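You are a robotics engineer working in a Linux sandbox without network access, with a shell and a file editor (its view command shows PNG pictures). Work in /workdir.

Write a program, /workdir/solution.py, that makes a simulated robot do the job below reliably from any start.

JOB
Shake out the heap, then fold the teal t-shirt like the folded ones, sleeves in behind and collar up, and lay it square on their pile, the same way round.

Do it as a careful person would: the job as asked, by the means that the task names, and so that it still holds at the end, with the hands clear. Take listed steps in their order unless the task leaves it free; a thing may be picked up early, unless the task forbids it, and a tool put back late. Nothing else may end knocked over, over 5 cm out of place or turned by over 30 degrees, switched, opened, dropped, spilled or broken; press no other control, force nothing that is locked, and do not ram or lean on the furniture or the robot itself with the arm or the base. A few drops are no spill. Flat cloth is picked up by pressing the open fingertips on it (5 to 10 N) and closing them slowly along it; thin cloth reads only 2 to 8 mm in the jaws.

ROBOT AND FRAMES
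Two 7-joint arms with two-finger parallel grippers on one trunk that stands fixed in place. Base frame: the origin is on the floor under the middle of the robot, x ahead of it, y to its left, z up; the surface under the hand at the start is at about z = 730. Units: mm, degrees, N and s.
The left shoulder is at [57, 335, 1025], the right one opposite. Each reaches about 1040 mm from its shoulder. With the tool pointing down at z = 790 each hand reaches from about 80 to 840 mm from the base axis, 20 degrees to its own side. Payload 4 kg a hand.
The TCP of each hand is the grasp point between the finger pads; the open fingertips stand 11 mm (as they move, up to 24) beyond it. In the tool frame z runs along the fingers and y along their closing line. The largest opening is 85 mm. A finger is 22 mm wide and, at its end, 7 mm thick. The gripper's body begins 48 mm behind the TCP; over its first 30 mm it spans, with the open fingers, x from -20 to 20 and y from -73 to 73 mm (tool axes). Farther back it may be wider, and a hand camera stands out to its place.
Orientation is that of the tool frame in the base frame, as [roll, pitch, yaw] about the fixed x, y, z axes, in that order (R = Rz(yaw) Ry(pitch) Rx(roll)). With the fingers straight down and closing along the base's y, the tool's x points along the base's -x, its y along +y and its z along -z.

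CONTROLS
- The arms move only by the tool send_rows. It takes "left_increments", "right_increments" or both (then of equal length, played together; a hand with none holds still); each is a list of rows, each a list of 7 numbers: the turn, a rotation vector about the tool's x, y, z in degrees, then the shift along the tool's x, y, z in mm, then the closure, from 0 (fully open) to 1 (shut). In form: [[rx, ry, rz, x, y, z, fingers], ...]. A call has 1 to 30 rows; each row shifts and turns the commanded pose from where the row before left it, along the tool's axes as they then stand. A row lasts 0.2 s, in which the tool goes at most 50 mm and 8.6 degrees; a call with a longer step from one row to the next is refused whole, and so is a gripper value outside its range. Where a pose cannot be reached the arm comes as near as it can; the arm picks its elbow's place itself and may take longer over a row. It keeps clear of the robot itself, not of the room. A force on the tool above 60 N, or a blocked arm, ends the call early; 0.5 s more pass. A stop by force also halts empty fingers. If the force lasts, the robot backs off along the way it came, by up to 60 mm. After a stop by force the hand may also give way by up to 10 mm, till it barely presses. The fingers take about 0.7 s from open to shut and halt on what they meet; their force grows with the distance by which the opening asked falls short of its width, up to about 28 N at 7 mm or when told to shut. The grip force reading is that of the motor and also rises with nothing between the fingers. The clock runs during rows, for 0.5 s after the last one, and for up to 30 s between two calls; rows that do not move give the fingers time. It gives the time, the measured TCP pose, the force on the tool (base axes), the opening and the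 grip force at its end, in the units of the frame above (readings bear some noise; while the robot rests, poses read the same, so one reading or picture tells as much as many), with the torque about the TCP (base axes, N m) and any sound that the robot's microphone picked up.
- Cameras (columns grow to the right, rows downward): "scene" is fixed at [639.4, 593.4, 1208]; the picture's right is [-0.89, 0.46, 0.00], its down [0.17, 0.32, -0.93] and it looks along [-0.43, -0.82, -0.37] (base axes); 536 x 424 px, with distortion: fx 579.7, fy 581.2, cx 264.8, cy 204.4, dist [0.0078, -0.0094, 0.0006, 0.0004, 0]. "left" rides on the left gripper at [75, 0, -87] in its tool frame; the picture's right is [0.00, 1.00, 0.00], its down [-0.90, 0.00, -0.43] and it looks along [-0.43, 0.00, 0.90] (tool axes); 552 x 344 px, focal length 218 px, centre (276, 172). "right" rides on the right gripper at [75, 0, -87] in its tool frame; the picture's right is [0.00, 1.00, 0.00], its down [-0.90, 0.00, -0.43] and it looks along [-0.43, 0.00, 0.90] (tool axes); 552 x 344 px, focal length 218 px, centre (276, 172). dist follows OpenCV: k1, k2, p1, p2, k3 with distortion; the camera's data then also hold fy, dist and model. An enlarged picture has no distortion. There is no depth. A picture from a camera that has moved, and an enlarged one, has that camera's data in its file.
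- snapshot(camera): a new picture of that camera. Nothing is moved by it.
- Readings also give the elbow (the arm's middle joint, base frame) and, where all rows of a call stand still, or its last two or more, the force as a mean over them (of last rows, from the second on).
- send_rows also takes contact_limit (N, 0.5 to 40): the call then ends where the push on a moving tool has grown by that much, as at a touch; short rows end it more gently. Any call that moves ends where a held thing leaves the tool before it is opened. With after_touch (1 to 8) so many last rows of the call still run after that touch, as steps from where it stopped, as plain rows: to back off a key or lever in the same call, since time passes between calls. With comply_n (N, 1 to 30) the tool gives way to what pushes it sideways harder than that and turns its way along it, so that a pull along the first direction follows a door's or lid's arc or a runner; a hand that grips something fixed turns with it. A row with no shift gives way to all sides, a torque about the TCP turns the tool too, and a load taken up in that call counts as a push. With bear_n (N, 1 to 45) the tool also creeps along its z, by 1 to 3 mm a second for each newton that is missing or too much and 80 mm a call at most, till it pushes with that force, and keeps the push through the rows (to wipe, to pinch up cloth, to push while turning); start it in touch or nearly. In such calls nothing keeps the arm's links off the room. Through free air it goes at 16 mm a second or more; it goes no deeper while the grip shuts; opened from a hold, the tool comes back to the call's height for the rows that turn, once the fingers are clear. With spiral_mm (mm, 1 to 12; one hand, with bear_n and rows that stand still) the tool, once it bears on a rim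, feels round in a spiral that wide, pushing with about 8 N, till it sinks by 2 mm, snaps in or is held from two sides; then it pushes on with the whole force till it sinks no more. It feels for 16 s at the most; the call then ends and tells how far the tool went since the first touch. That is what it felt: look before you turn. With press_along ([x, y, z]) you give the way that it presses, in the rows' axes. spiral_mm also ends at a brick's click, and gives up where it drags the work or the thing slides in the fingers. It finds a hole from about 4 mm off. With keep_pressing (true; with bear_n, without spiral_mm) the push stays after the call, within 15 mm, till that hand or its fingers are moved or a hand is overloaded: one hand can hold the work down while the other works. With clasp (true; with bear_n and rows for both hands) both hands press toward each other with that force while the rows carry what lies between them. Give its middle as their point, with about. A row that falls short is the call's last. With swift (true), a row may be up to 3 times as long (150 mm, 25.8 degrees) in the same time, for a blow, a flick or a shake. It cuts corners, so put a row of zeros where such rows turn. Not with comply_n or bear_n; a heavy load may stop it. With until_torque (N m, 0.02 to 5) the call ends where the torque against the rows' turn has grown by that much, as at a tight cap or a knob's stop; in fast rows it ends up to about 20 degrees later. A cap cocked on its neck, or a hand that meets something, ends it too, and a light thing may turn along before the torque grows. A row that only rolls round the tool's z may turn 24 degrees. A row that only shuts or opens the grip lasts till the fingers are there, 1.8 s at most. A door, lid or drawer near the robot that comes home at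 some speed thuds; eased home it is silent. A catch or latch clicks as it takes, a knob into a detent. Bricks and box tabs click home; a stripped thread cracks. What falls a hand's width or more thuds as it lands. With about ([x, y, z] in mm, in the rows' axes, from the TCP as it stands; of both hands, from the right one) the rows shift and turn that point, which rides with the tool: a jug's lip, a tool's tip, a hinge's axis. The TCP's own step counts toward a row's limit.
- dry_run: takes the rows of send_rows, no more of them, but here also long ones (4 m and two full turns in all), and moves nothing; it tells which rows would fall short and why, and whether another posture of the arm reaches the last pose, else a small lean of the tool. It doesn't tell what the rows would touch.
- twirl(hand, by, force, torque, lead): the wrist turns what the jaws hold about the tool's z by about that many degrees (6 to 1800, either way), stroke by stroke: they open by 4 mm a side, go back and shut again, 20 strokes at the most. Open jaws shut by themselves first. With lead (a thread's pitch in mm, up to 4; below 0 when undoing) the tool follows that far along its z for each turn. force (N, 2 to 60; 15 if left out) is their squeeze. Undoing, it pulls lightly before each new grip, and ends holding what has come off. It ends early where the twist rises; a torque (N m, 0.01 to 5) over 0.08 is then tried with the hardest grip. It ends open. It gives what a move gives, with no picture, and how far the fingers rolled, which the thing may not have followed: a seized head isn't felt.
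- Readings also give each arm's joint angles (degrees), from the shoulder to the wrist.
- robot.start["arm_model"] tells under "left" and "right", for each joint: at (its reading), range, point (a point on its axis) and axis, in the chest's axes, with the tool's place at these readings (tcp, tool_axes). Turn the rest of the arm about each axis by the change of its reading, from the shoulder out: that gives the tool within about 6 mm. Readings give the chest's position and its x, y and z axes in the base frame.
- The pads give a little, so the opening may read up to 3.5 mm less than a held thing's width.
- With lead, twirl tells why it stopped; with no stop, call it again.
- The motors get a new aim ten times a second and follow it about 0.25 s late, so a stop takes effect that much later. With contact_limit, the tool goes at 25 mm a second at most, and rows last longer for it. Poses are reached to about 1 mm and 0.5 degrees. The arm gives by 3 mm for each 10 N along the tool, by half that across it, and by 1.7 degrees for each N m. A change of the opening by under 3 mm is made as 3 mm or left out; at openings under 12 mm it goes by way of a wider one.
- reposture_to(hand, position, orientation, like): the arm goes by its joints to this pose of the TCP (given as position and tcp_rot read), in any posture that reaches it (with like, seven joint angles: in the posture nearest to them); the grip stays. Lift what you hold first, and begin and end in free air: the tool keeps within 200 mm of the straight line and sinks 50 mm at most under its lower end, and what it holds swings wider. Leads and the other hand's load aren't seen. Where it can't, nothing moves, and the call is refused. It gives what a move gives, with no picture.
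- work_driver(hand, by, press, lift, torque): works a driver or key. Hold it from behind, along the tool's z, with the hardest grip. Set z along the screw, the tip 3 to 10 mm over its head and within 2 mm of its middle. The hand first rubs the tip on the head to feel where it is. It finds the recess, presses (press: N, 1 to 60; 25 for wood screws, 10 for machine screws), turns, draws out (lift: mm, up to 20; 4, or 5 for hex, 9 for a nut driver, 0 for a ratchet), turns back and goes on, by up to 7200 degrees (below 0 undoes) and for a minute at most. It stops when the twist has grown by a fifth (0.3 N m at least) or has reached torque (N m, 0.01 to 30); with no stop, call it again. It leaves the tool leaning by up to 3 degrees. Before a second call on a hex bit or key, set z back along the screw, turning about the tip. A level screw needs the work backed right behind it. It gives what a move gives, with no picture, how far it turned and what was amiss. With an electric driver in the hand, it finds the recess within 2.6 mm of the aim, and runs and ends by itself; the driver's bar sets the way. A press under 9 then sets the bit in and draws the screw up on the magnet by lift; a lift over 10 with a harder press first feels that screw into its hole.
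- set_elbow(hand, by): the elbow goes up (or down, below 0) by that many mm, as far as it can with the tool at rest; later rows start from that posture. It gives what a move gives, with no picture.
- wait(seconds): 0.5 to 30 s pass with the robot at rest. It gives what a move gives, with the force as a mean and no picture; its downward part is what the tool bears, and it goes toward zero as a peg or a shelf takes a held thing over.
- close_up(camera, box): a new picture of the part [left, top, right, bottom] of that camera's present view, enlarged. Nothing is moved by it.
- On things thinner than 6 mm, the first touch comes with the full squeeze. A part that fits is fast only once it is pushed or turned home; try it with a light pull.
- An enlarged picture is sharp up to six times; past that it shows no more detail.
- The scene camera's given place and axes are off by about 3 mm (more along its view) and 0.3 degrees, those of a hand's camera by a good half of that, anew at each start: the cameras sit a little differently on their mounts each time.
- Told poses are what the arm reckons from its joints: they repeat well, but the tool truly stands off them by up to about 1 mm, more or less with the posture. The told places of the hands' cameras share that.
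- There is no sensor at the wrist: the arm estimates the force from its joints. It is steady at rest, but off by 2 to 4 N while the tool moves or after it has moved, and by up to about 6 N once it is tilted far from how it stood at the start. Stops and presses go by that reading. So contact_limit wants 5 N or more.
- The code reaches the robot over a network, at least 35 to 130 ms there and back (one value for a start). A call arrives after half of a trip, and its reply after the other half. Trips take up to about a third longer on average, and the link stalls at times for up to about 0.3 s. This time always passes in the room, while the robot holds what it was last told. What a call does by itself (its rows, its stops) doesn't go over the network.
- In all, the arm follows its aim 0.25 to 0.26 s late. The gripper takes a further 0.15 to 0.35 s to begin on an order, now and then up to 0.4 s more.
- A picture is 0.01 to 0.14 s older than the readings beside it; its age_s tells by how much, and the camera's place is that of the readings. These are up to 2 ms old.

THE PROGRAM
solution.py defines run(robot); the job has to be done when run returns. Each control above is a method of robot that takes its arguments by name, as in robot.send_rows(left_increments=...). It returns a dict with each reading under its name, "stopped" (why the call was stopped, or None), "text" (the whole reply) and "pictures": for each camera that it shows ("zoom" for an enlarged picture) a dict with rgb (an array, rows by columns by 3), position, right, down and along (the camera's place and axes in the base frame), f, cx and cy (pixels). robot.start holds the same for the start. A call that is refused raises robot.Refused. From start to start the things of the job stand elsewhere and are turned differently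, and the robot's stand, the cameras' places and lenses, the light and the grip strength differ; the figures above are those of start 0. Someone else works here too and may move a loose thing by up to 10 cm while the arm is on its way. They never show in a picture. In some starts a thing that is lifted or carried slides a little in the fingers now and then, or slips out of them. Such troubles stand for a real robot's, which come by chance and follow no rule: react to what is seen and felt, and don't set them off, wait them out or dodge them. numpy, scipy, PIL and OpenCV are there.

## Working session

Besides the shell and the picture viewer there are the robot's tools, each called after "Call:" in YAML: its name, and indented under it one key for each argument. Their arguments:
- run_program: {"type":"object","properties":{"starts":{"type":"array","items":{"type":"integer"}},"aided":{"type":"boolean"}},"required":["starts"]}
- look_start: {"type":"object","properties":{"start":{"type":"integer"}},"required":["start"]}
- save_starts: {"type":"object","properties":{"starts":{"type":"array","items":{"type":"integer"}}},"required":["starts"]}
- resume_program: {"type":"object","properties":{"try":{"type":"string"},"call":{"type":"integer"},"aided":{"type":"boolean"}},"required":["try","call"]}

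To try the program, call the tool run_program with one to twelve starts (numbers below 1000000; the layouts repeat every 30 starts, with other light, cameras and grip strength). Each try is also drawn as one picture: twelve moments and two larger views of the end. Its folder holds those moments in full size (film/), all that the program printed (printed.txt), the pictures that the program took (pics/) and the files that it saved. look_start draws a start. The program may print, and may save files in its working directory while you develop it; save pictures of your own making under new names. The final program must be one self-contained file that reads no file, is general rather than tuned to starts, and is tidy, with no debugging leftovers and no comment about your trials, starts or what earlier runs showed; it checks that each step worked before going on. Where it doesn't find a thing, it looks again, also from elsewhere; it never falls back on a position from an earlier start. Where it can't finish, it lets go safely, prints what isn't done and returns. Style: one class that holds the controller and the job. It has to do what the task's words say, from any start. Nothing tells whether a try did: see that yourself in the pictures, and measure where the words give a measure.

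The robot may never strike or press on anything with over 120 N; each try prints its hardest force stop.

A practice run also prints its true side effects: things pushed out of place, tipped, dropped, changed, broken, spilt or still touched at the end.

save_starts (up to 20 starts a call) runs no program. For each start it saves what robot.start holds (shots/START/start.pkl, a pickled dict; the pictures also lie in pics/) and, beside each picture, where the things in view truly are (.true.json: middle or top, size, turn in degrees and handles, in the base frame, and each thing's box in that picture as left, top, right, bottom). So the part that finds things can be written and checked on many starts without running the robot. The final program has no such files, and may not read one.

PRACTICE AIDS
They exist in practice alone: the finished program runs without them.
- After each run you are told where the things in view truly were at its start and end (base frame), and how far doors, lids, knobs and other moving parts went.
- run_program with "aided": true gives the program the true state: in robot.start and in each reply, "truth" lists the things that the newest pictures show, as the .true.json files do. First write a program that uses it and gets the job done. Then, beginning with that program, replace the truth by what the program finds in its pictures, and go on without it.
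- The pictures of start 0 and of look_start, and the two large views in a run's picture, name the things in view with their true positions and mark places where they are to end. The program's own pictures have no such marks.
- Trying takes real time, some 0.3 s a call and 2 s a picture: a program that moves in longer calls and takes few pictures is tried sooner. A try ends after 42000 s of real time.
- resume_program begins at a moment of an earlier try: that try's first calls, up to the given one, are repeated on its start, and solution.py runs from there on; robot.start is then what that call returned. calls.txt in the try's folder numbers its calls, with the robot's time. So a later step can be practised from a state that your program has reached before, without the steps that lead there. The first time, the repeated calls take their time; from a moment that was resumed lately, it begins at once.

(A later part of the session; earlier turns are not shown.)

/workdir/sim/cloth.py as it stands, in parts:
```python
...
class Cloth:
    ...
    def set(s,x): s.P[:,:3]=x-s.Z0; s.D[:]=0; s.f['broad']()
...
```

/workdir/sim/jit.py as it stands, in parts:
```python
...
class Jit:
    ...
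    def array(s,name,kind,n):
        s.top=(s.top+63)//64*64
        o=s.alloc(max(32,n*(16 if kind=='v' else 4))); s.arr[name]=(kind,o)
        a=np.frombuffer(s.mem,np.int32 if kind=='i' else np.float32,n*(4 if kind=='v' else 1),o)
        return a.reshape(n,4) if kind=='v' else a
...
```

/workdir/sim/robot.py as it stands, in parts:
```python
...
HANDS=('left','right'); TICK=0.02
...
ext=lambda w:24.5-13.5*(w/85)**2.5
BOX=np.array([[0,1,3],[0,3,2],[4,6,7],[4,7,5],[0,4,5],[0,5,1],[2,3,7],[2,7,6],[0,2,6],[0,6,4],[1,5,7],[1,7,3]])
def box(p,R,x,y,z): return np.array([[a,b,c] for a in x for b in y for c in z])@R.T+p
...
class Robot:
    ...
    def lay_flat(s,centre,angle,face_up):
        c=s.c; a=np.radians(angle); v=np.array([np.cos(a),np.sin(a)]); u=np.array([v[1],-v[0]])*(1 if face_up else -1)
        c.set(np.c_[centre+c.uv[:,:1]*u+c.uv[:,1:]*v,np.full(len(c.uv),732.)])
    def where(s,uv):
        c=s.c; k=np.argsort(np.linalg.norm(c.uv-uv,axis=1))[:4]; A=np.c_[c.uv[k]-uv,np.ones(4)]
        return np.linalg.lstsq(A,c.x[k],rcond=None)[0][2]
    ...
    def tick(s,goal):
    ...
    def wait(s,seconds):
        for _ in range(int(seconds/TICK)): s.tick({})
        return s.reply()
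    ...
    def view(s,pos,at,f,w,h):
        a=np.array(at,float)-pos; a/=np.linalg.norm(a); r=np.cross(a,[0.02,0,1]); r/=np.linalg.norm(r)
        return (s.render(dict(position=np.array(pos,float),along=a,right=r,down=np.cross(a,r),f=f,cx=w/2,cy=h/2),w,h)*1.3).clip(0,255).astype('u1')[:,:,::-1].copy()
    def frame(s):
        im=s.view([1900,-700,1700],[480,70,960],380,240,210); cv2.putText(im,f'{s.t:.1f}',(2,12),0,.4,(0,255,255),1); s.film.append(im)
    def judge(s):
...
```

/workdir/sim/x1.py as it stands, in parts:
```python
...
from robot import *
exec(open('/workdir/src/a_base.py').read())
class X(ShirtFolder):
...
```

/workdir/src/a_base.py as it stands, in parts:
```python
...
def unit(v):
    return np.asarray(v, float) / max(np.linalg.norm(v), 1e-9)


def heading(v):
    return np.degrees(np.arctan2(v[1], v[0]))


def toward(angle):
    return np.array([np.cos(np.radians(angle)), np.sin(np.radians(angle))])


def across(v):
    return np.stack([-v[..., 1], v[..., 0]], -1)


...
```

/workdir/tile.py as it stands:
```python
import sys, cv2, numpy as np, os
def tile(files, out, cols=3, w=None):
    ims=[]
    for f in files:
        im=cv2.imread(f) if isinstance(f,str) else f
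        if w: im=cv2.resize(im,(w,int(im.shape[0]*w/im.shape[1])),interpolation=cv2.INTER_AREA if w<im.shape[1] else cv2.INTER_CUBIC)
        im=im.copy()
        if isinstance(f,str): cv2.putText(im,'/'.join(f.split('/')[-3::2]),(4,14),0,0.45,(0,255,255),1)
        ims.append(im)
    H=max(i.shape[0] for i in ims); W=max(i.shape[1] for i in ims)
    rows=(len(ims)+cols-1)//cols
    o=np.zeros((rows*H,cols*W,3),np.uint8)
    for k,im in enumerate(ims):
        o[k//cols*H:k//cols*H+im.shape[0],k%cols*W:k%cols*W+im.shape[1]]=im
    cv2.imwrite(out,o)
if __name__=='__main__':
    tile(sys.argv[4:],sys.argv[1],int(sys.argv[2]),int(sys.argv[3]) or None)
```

View /workdir/tmp/t2.png

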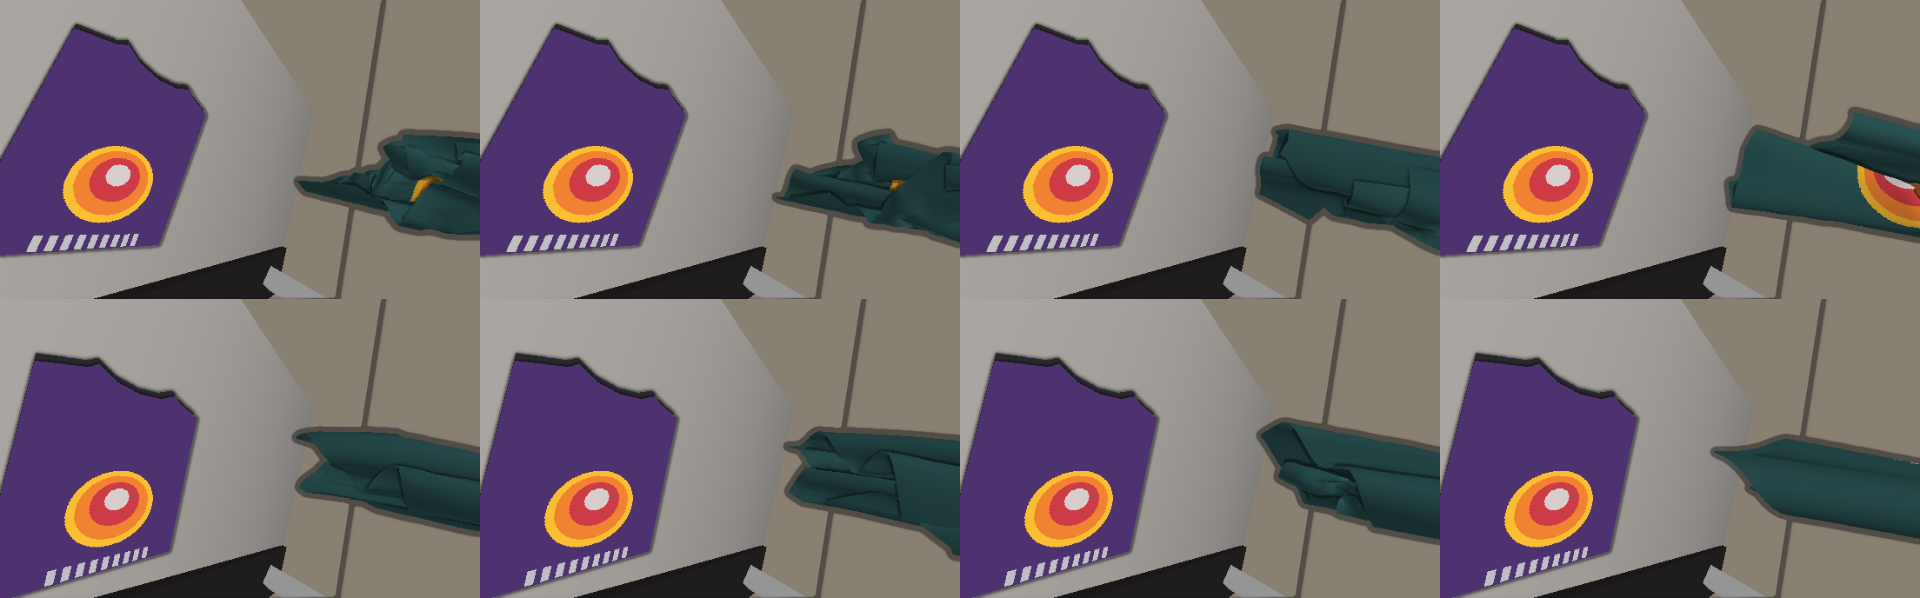

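View /workdir/tmp/t.png

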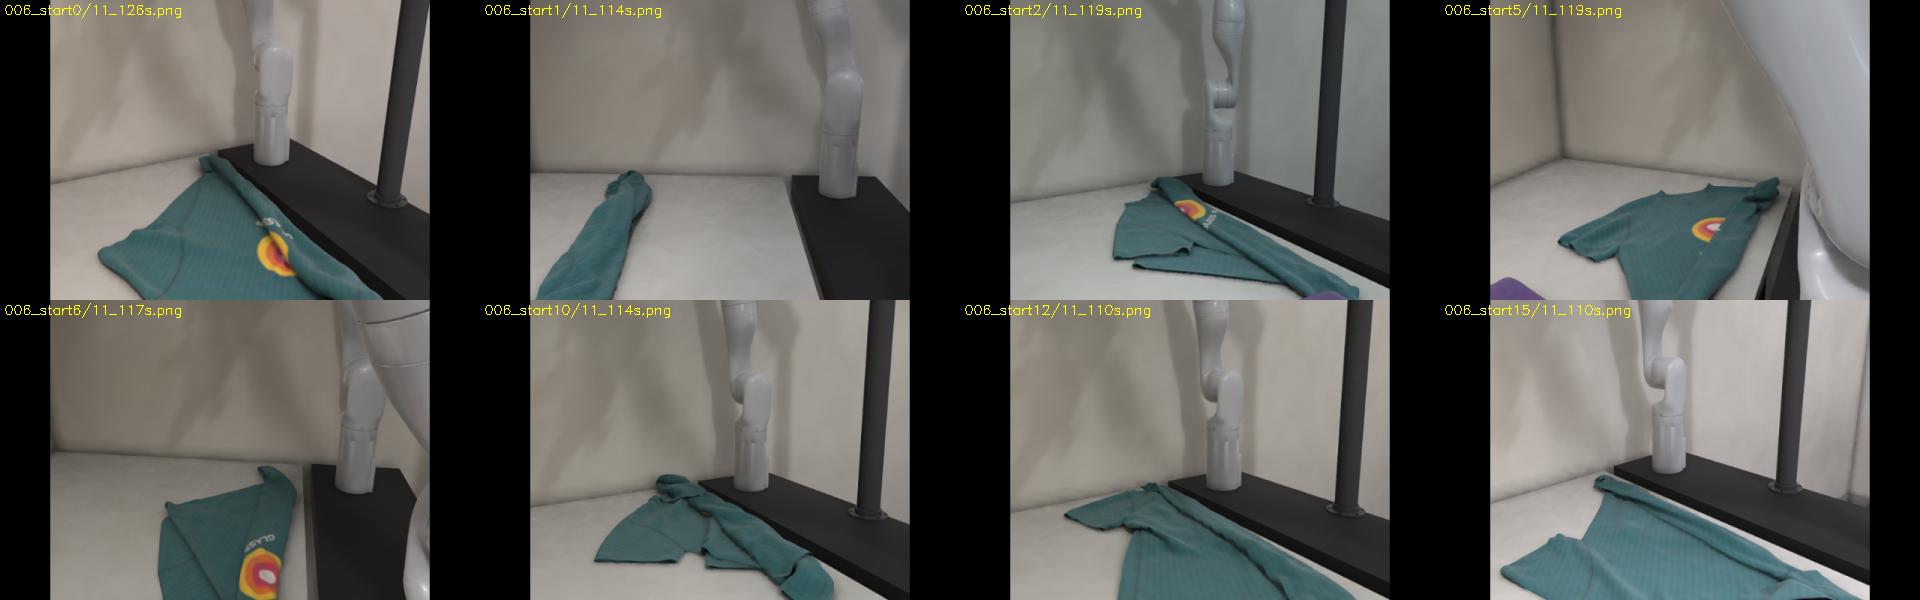

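```bash
cd /workdir/sim && cat > free.py <<'EOF'
# cloth experiments with free-flying grippers (no arm limits)
from robot import *
exec(open('/workdir/src/a_base.py').read())
class Free(Robot):
    def scene(s,skip=None):
        c=s.c; V=[c.x]; col=[]
        for h in HANDS:
            p,R=s.p[h],s.R[h]; w=s.w[h]/2; e=ext(s.w[h])
            for k in(-1,1): V.append(box(p,R,(-11,11),(k*w,k*(w+7)),(e-70,e))); col.append((30,30,30))
            V.append(box(p,R,(-25,25),(-35,35),(-140,-46))); col.append((60,60,60))
        return np.vstack(V),np.vstack([c.T]+[BOX+len(c.uv)+8*i for i in range(len(col))]),np.array(col,float)
    def frame(s):
        im=s.view([1500,-500,1600],[480,150,780],400,320,220); cv2.putText(im,f'{s.t:.1f}',(2,12),0,.4,(0,255,255),1); s.film.append(im)
    def top(s): return s.view([480,150,2300],[500,150,730],620,480,300)
    def run(s,f,T):
        "f(t) -> list of (x,y,z,yaw,tx,ty) for both hands"
        for t in np.linspace(0,1,int(T/TICK)):
            s.tick({h:(np.array(q[:3],float),(Rot.from_rotvec([q[5],-q[4],0],degrees=True)*Rot.from_euler('xz',[180,q[3]],degrees=True)).as_matrix()) for h,q in zip(HANDS,f(t))})
    def go(s,Q,T,ease=True):
        A=s.Q; Q=np.array(Q,float); s.run(lambda t:A+(Q-A)*((1-np.cos(np.pi*t))/2 if ease else t),T); s.Q=Q
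    def pinch(s,pts,yaw,jaw=45,floor=730):
        s.Q=np.array([[*p,floor+27,yaw,0,0] for p in pts],float)
        for h,q in zip(HANDS,s.Q): s.p[h]=q[:3].copy(); s.w[h]=jaw; s.g[h]=1-jaw/85; s.push[h]=8; s.tried[h]=False
        s.go(s.Q,.06)
        for w in np.linspace(jaw,0,8):
            for h in HANDS: s.g[h]=1-w/85
            s.go(s.Q,.1)
        for h in HANDS: s.push[h]=0
    def release(s):
        s.go(s.Q,.3)
        for h in HANDS: s.g[h]=.5
        s.go(s.Q,.4); s.go(s.Q+[0,0,150,0,0,0],.5)
        for h in HANDS: s.p[h]=np.array([0,0,1500.])
        s.wait(1)
    def at(s,u,v): return s.where(np.array([u,v],float))[:2]
    def fold(s,P,T,h=.6,jaw=45,tilt=0,zend=45,time=2.):
        P,T=np.array(P),np.array(T); d=unit(T[0]-P[0]); s.pinch(P,heading(d)+90,jaw); y=s.Q[0,3]
        f=lambda t:[[*(p+(q-p)*(1-np.cos(np.pi*t))/2),757+(zend-27)*t+np.sin(np.pi*t)*h*np.linalg.norm(q-p)/2,y,*(-d*tilt*t)] for p,q in zip(P,T)]
        s.run(f,time); s.Q=np.array(f(1)); s.release()
def strip(n,collar=90,**kw):
    r=Free(n,heap=False,out=None,**kw); r.lay_flat(np.array([430,-110-40*np.sign(-collar)]),collar,False)
    for sg in(1,-1):
        a,b=r.at(sg*220,-345),r.at(sg*322,108); x2=430+np.sign(a[0]-430)*143; m=lambda p:np.array([2*x2-p[0],p[1]])
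        r.fold([a,b],[m(a),m(b)],jaw=36)
    return r
def sheet(ims,name,cols):
    ims=ims+[ims[0]*0]*(-len(ims)%cols); cv2.imwrite(name,np.vstack([np.hstack(ims[i:i+cols]) for i in range(0,len(ims),cols)]))
EOF
cat > x2.py <<'EOF'
from free import *
ims=[]
for b in eval(sys.argv[1]):
    r=strip(1,cloth=dict(bend=b)); ims.append(r.top())
    cy=r.at(70,282)[1]; fy=cy-356; P=[r.at(115,245),r.at(-115,245)]
    r.fold(P,[[p[0],2*fy-p[1]+8] for p in P],.5,jaw=36,tilt=45,zend=55,time=2.5); ims.append(r.top()); x0=r.c.x.copy(); edge=x0[:,1].max()
    u=toward(r.pile[2]); v=across(u); c=r.pile[:2]
    for lift in (70,160,240):
        r.c.set(x0); r.pinch([[430+108,edge-20],[430-108,edge-20]],0,jaw=40)
        r.go(r.Q+[0,0,lift,0,0,0],.8)
        K=np.array([[430,edge-20,0],[520,20,-10],[620,150,15],[*(c+u*170-v*110),55],[*(c+u*50-v*10),85],[*(c-u*60),90+r.pile[2]],[*(c-u*160),90+r.pile[2]]]); Z=np.array([lift,lift,lift,lift,lift,min(lift,130),55])+757
        from scipy.interpolate import PchipInterpolator as PI
        L=np.r_[0,np.cumsum(np.linalg.norm(np.diff(K[:,:2],axis=0),axis=1))]; F=PI(L/L[-1],np.c_[K,Z])
        def f(t):
            x,y,a,z=F(t); return [[*(np.array([x,y])+k*108*toward(a)),z,a,0,0] for k in(1,-1)]
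        r.run(f,4.5); r.Q=np.array(f(1)); r.release(); ims.append(r.top()); print(b,lift,r.judge())
sheet(ims,f'../tmp/g{sys.argv[2]}.png',5)
EOF
time (python3 x2.py 13,17 0 & python3 x2.py 22,10 1; wait); cd ..; python3 tile.py tmp/t.png 1 1900 tmp/g0.png tmp/g1.png
```

```text
22 70 {'ok': False, 'edges': [-16.0, -2.0, -65.0, 76.0], 'neck': [129.0, -5.0], 'up': 0.95, 'top': 1.0, 'wob': 162, 'zmax': 821, 't': 24, 'awake': 19, 'calls': 0}
22 160 {'ok': False, 'edges': [-14.0, 2.0, -61.0, 75.0], 'neck': [131.0, -13.0], 'up': 0.96, 'top': 1.0, 'wob': 142, 'zmax': 821, 't': 32, 'awake': 26, 'calls': 0}
22 240 {'ok': False, 'edges': [-24.0, -6.0, -64.0, 61.0], 'neck': [124.0, -5.0], 'up': 0.99, 'top': 1.0, 'wob': 138, 'zmax': 818, 't': 40, 'awake': 33, 'calls': 0}
10 70 {'ok': False, 'edges': [-12.0, -5.0, 7.0, 11.0], 'neck': [125.0, 11.0], 'up': 0.93, 'top': 1.0, 'wob': 36, 'zmax': 824, 't': 24, 'awake': 18, 'calls': 0}
10 160 {'ok': False, 'edges': [-10.0, -6.0, 8.0, 14.0], 'neck': [124.0, 12.0], 'up': 0.93, 'top': 1.0, 'wob': 24, 'zmax': 826, 't': 32, 'awake': 25, 'calls': 0}
10 240 {'ok': False, 'edges': [-14.0, -4.0, -32.0, 19.0], 'neck': [128.0, -13.0], 'up': 0.92, 'top': 1.0, 'wob': 119, 'zmax': 832, 't': 40, 'awake': 33, 'calls': 0}
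13 70 {'ok': False, 'edges': [-13.0, -37.0, 9.0, 12.0], 'neck': [122.0, 14.0], 'up': 0.74, 'top': 0.96, 'wob': 39, 'zmax': 817, 't': 24, 'awake': 18, 'calls': 0}
13 160 {'ok': True, 'edges': [-10.0, 1.0, 10.0, 15.0], 'neck': [132.0, 12.0], 'up': 0.94, 'top': 1.0, 'wob': 13, 'zmax': 822, 't': 32, 'awake': 26, 'calls': 0}
13 240 {'ok': False, 'edges': [-13.0, 0.0, -40.0, 23.0], 'neck': [135.0, -5.0], 'up': 0.94, 'top': 1.0, 'wob': 96, 'zmax': 817, 't': 40, 'awake': 33, 'calls': 0}
17 70 {'ok': False, 'edges': [-11.0, 6.0, 4.0, 11.0], 'neck': [138.0, 3.0], 'up': 0.94, 'top': 1.0, 'wob': 38, 'zmax': 818, 't': 24, 'awake': 19, 'calls': 0}
17 160 {'ok': False, 'edges': [-13.0, 3.0, -19.0, 17.0], 'neck': [134.0, 1.0], 'up': 0.96, 'top': 1.0, 'wob': 34, 'zmax': 816, 't': 32, 'awake': 26, 'calls': 0}
17 240 {'ok': False, 'edges': [-15.0, 1.0, -42.0, 21.0], 'neck': [132.0, -3.0], 'up': 0.97, 'top': 1.0, 'wob': 121, 'zmax': 815, 't': 40, 'awake': 33, 'calls': 0}
real	0m38.552s
user	1m12.234s
sys	0m0.430s
```

View /workdir/tmp/t.png

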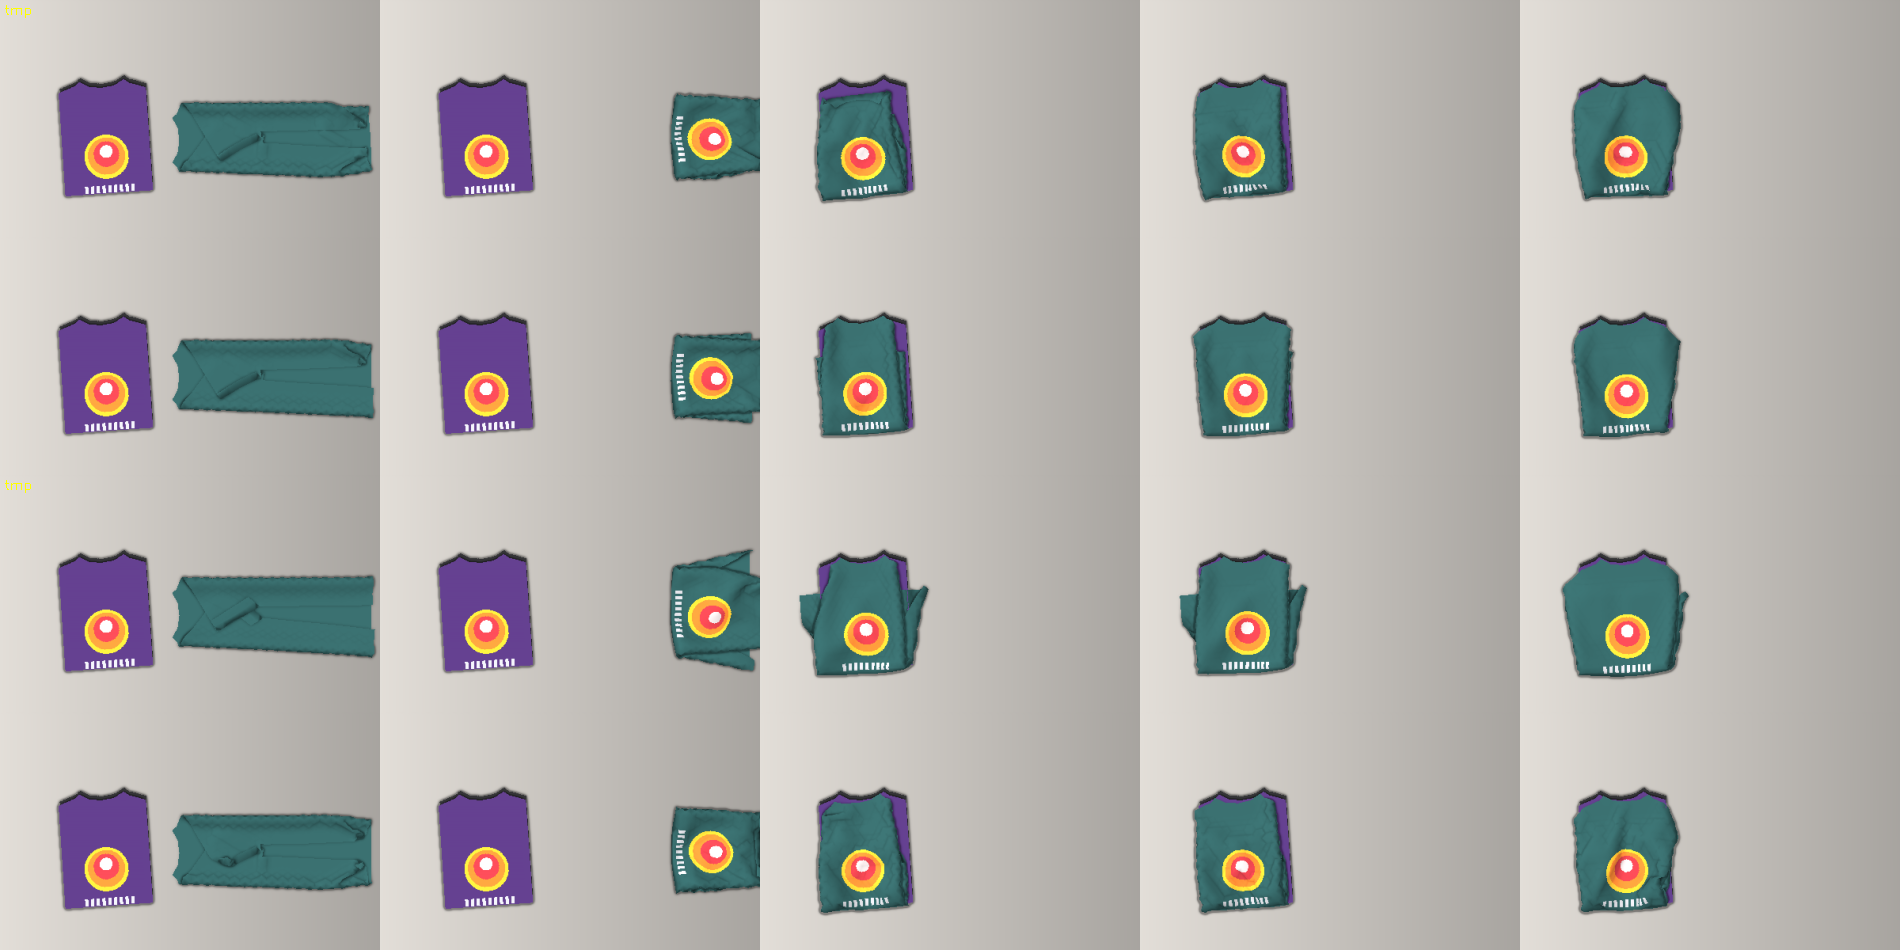

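```bash
cd /workdir; ls -la . src sim runs tmp | head -120; wc -l src/*.py sim/*.py *.py
```

```text
.:
total 104
drwxr-xr-x  9 agent agent  4096 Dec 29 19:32 .
drwxr-xr-x 22 root  root   4096 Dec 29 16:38 ..
-rw-r--r--  1 agent agent  2804 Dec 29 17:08 base.py
-rw-r--r--  1 agent agent  8802 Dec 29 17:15 core.py
-rw-r--r--  1 agent agent  1326 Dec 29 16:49 e1.py
-rw-r--r--  1 agent agent  1807 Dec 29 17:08 e2.py
-rw-r--r--  1 agent agent  4895 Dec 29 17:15 e3.py
-rw-r--r--  1 agent agent  2271 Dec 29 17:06 kin.py
-rwxr-xr-x  1 agent agent    41 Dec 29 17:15 mk.sh
-rw-r--r--  1 agent agent  2922 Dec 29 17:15 mock0.py
drwxr-xr-x  2 agent agent  4096 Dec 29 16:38 pics
drwxr-xr-x 20 agent agent  4096 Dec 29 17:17 runs
drwxr-xr-x 32 agent agent  4096 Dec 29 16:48 shots
drwxr-xr-x  3 agent agent  4096 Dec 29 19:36 sim
-rw-r--r--  1 agent agent 13697 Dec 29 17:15 solution.py
drwxr-xr-x  2 agent agent  4096 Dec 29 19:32 src
drwxr-xr-x  3 agent agent  4096 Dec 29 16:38 start0
-rw-r--r--  1 agent agent   813 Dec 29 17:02 tile.py
drwxr-xr-x  3 agent agent  4096 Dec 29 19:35 tmp
-rw-r--r--  1 agent agent  1297 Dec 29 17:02 vis.py

runs:
total 80
drwxr-xr-x 20 agent agent 4096 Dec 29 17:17 .
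drwxr-xr-x  9 agent agent 4096 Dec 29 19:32 ..
drwxr-xr-x  3 agent agent 4096 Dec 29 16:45 002_start1
drwxr-xr-x  4 agent agent 4096 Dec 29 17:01 004_start0
drwxr-xr-x  4 agent agent 4096 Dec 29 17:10 005_start0
drwxr-xr-x  4 agent agent 4096 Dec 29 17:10 005_start1
drwxr-xr-x  4 agent agent 4096 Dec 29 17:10 005_start2
drwxr-xr-x  4 agent agent 4096 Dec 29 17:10 005_start3
drwxr-xr-x  4 agent agent 4096 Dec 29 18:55 006_start0
drwxr-xr-x  4 agent agent 4096 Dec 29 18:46 006_start1
drwxr-xr-x  4 agent agent 4096 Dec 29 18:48 006_start10
drwxr-xr-x  4 agent agent 4096 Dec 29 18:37 006_start12
drwxr-xr-x  4 agent agent 4096 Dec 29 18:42 006_start15
drwxr-xr-x  4 agent agent 4096 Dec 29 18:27 006_start19
drwxr-xr-x  4 agent agent 4096 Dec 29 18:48 006_start2
drwxr-xr-x  4 agent agent 4096 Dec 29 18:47 006_start22
drwxr-xr-x  4 agent agent 4096 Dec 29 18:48 006_start3
drwxr-xr-x  4 agent agent 4096 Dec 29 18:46 006_start5
drwxr-xr-x  4 agent agent 4096 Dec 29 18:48 006_start6
drwxr-xr-x  4 agent agent 4096 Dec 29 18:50 006_start9

sim:
total 84
drwxr-xr-x 3 agent agent  4096 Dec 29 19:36 .
drwxr-xr-x 9 agent agent  4096 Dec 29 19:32 ..
-rw-r--r-- 1 agent agent 12617 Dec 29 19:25 cloth.py
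-rw-r--r-- 1 agent agent  2732 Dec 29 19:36 free.py
drwxr-xr-x 2 agent agent  4096 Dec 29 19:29 heaps
-rw-r--r-- 1 agent agent 10146 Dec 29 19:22 jit.py
-rw-r--r-- 1 agent agent   800 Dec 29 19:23 piles.json
-rw-r--r-- 1 agent agent 19598 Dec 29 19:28 robot.py
-rw-r--r-- 1 agent agent  1566 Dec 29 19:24 t1.py
-rw-r--r-- 1 agent agent   967 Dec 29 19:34 t2.py
-rw-r--r-- 1 agent agent  3475 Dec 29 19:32 x1.py
-rw-r--r-- 1 agent agent  1150 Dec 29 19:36 x2.py

src:
total 20
drwxr-xr-x 2 agent agent  4096 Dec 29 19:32 .
drwxr-xr-x 9 agent agent  4096 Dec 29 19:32 ..
-rw-r--r-- 1 agent agent 10273 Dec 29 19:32 a_base.py

tmp:
total 19088
drwxr-xr-x 3 agent agent    4096 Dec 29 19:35 .
drwxr-xr-x 9 agent agent    4096 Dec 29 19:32 ..
-rw-r--r-- 1 agent agent 1143036 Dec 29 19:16 a.png
-rw-r--r-- 1 agent agent 2554456 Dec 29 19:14 b.png
-rw-r--r-- 1 agent agent    1272 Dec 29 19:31 cov.py
-rw-r--r-- 1 agent agent 1192856 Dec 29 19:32 f0.png
-rw-r--r-- 1 agent agent 1164532 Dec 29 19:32 f1.png
-rw-r--r-- 1 agent agent  740519 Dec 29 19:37 g0.png
-rw-r--r-- 1 agent agent  746253 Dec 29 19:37 g1.png
-rw-r--r-- 1 agent agent 3585123 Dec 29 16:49 m_left.png
-rw-r--r-- 1 agent agent 3439450 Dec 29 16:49 m_right.png
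-rw-r--r-- 1 agent agent 3365011 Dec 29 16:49 m_scene.png
drwxr-xr-x 2 agent agent    4096 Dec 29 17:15 mock
-rw-r--r-- 1 agent agent     938 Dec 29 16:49 mont.py
-rw-r--r-- 1 agent agent    1941 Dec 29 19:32 o0
-rw-r--r-- 1 agent agent    1285 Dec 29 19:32 o1
-rw-r--r-- 1 agent agent 1099979 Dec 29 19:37 t.png
-rw-r--r-- 1 agent agent  459050 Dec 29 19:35 t2.png
   209 src/a_base.py
   262 sim/cloth.py
    47 sim/free.py
   175 sim/jit.py
   258 sim/robot.py
    21 sim/t1.py
    15 sim/t2.py
    55 sim/x1.py
    17 sim/x2.py
    74 base.py
   195 core.py
    24 e1.py
    32 e2.py
    96 e3.py
    46 kin.py
    46 mock0.py
   291 solution.py
    17 tile.py
    25 vis.py
  1905 total
```

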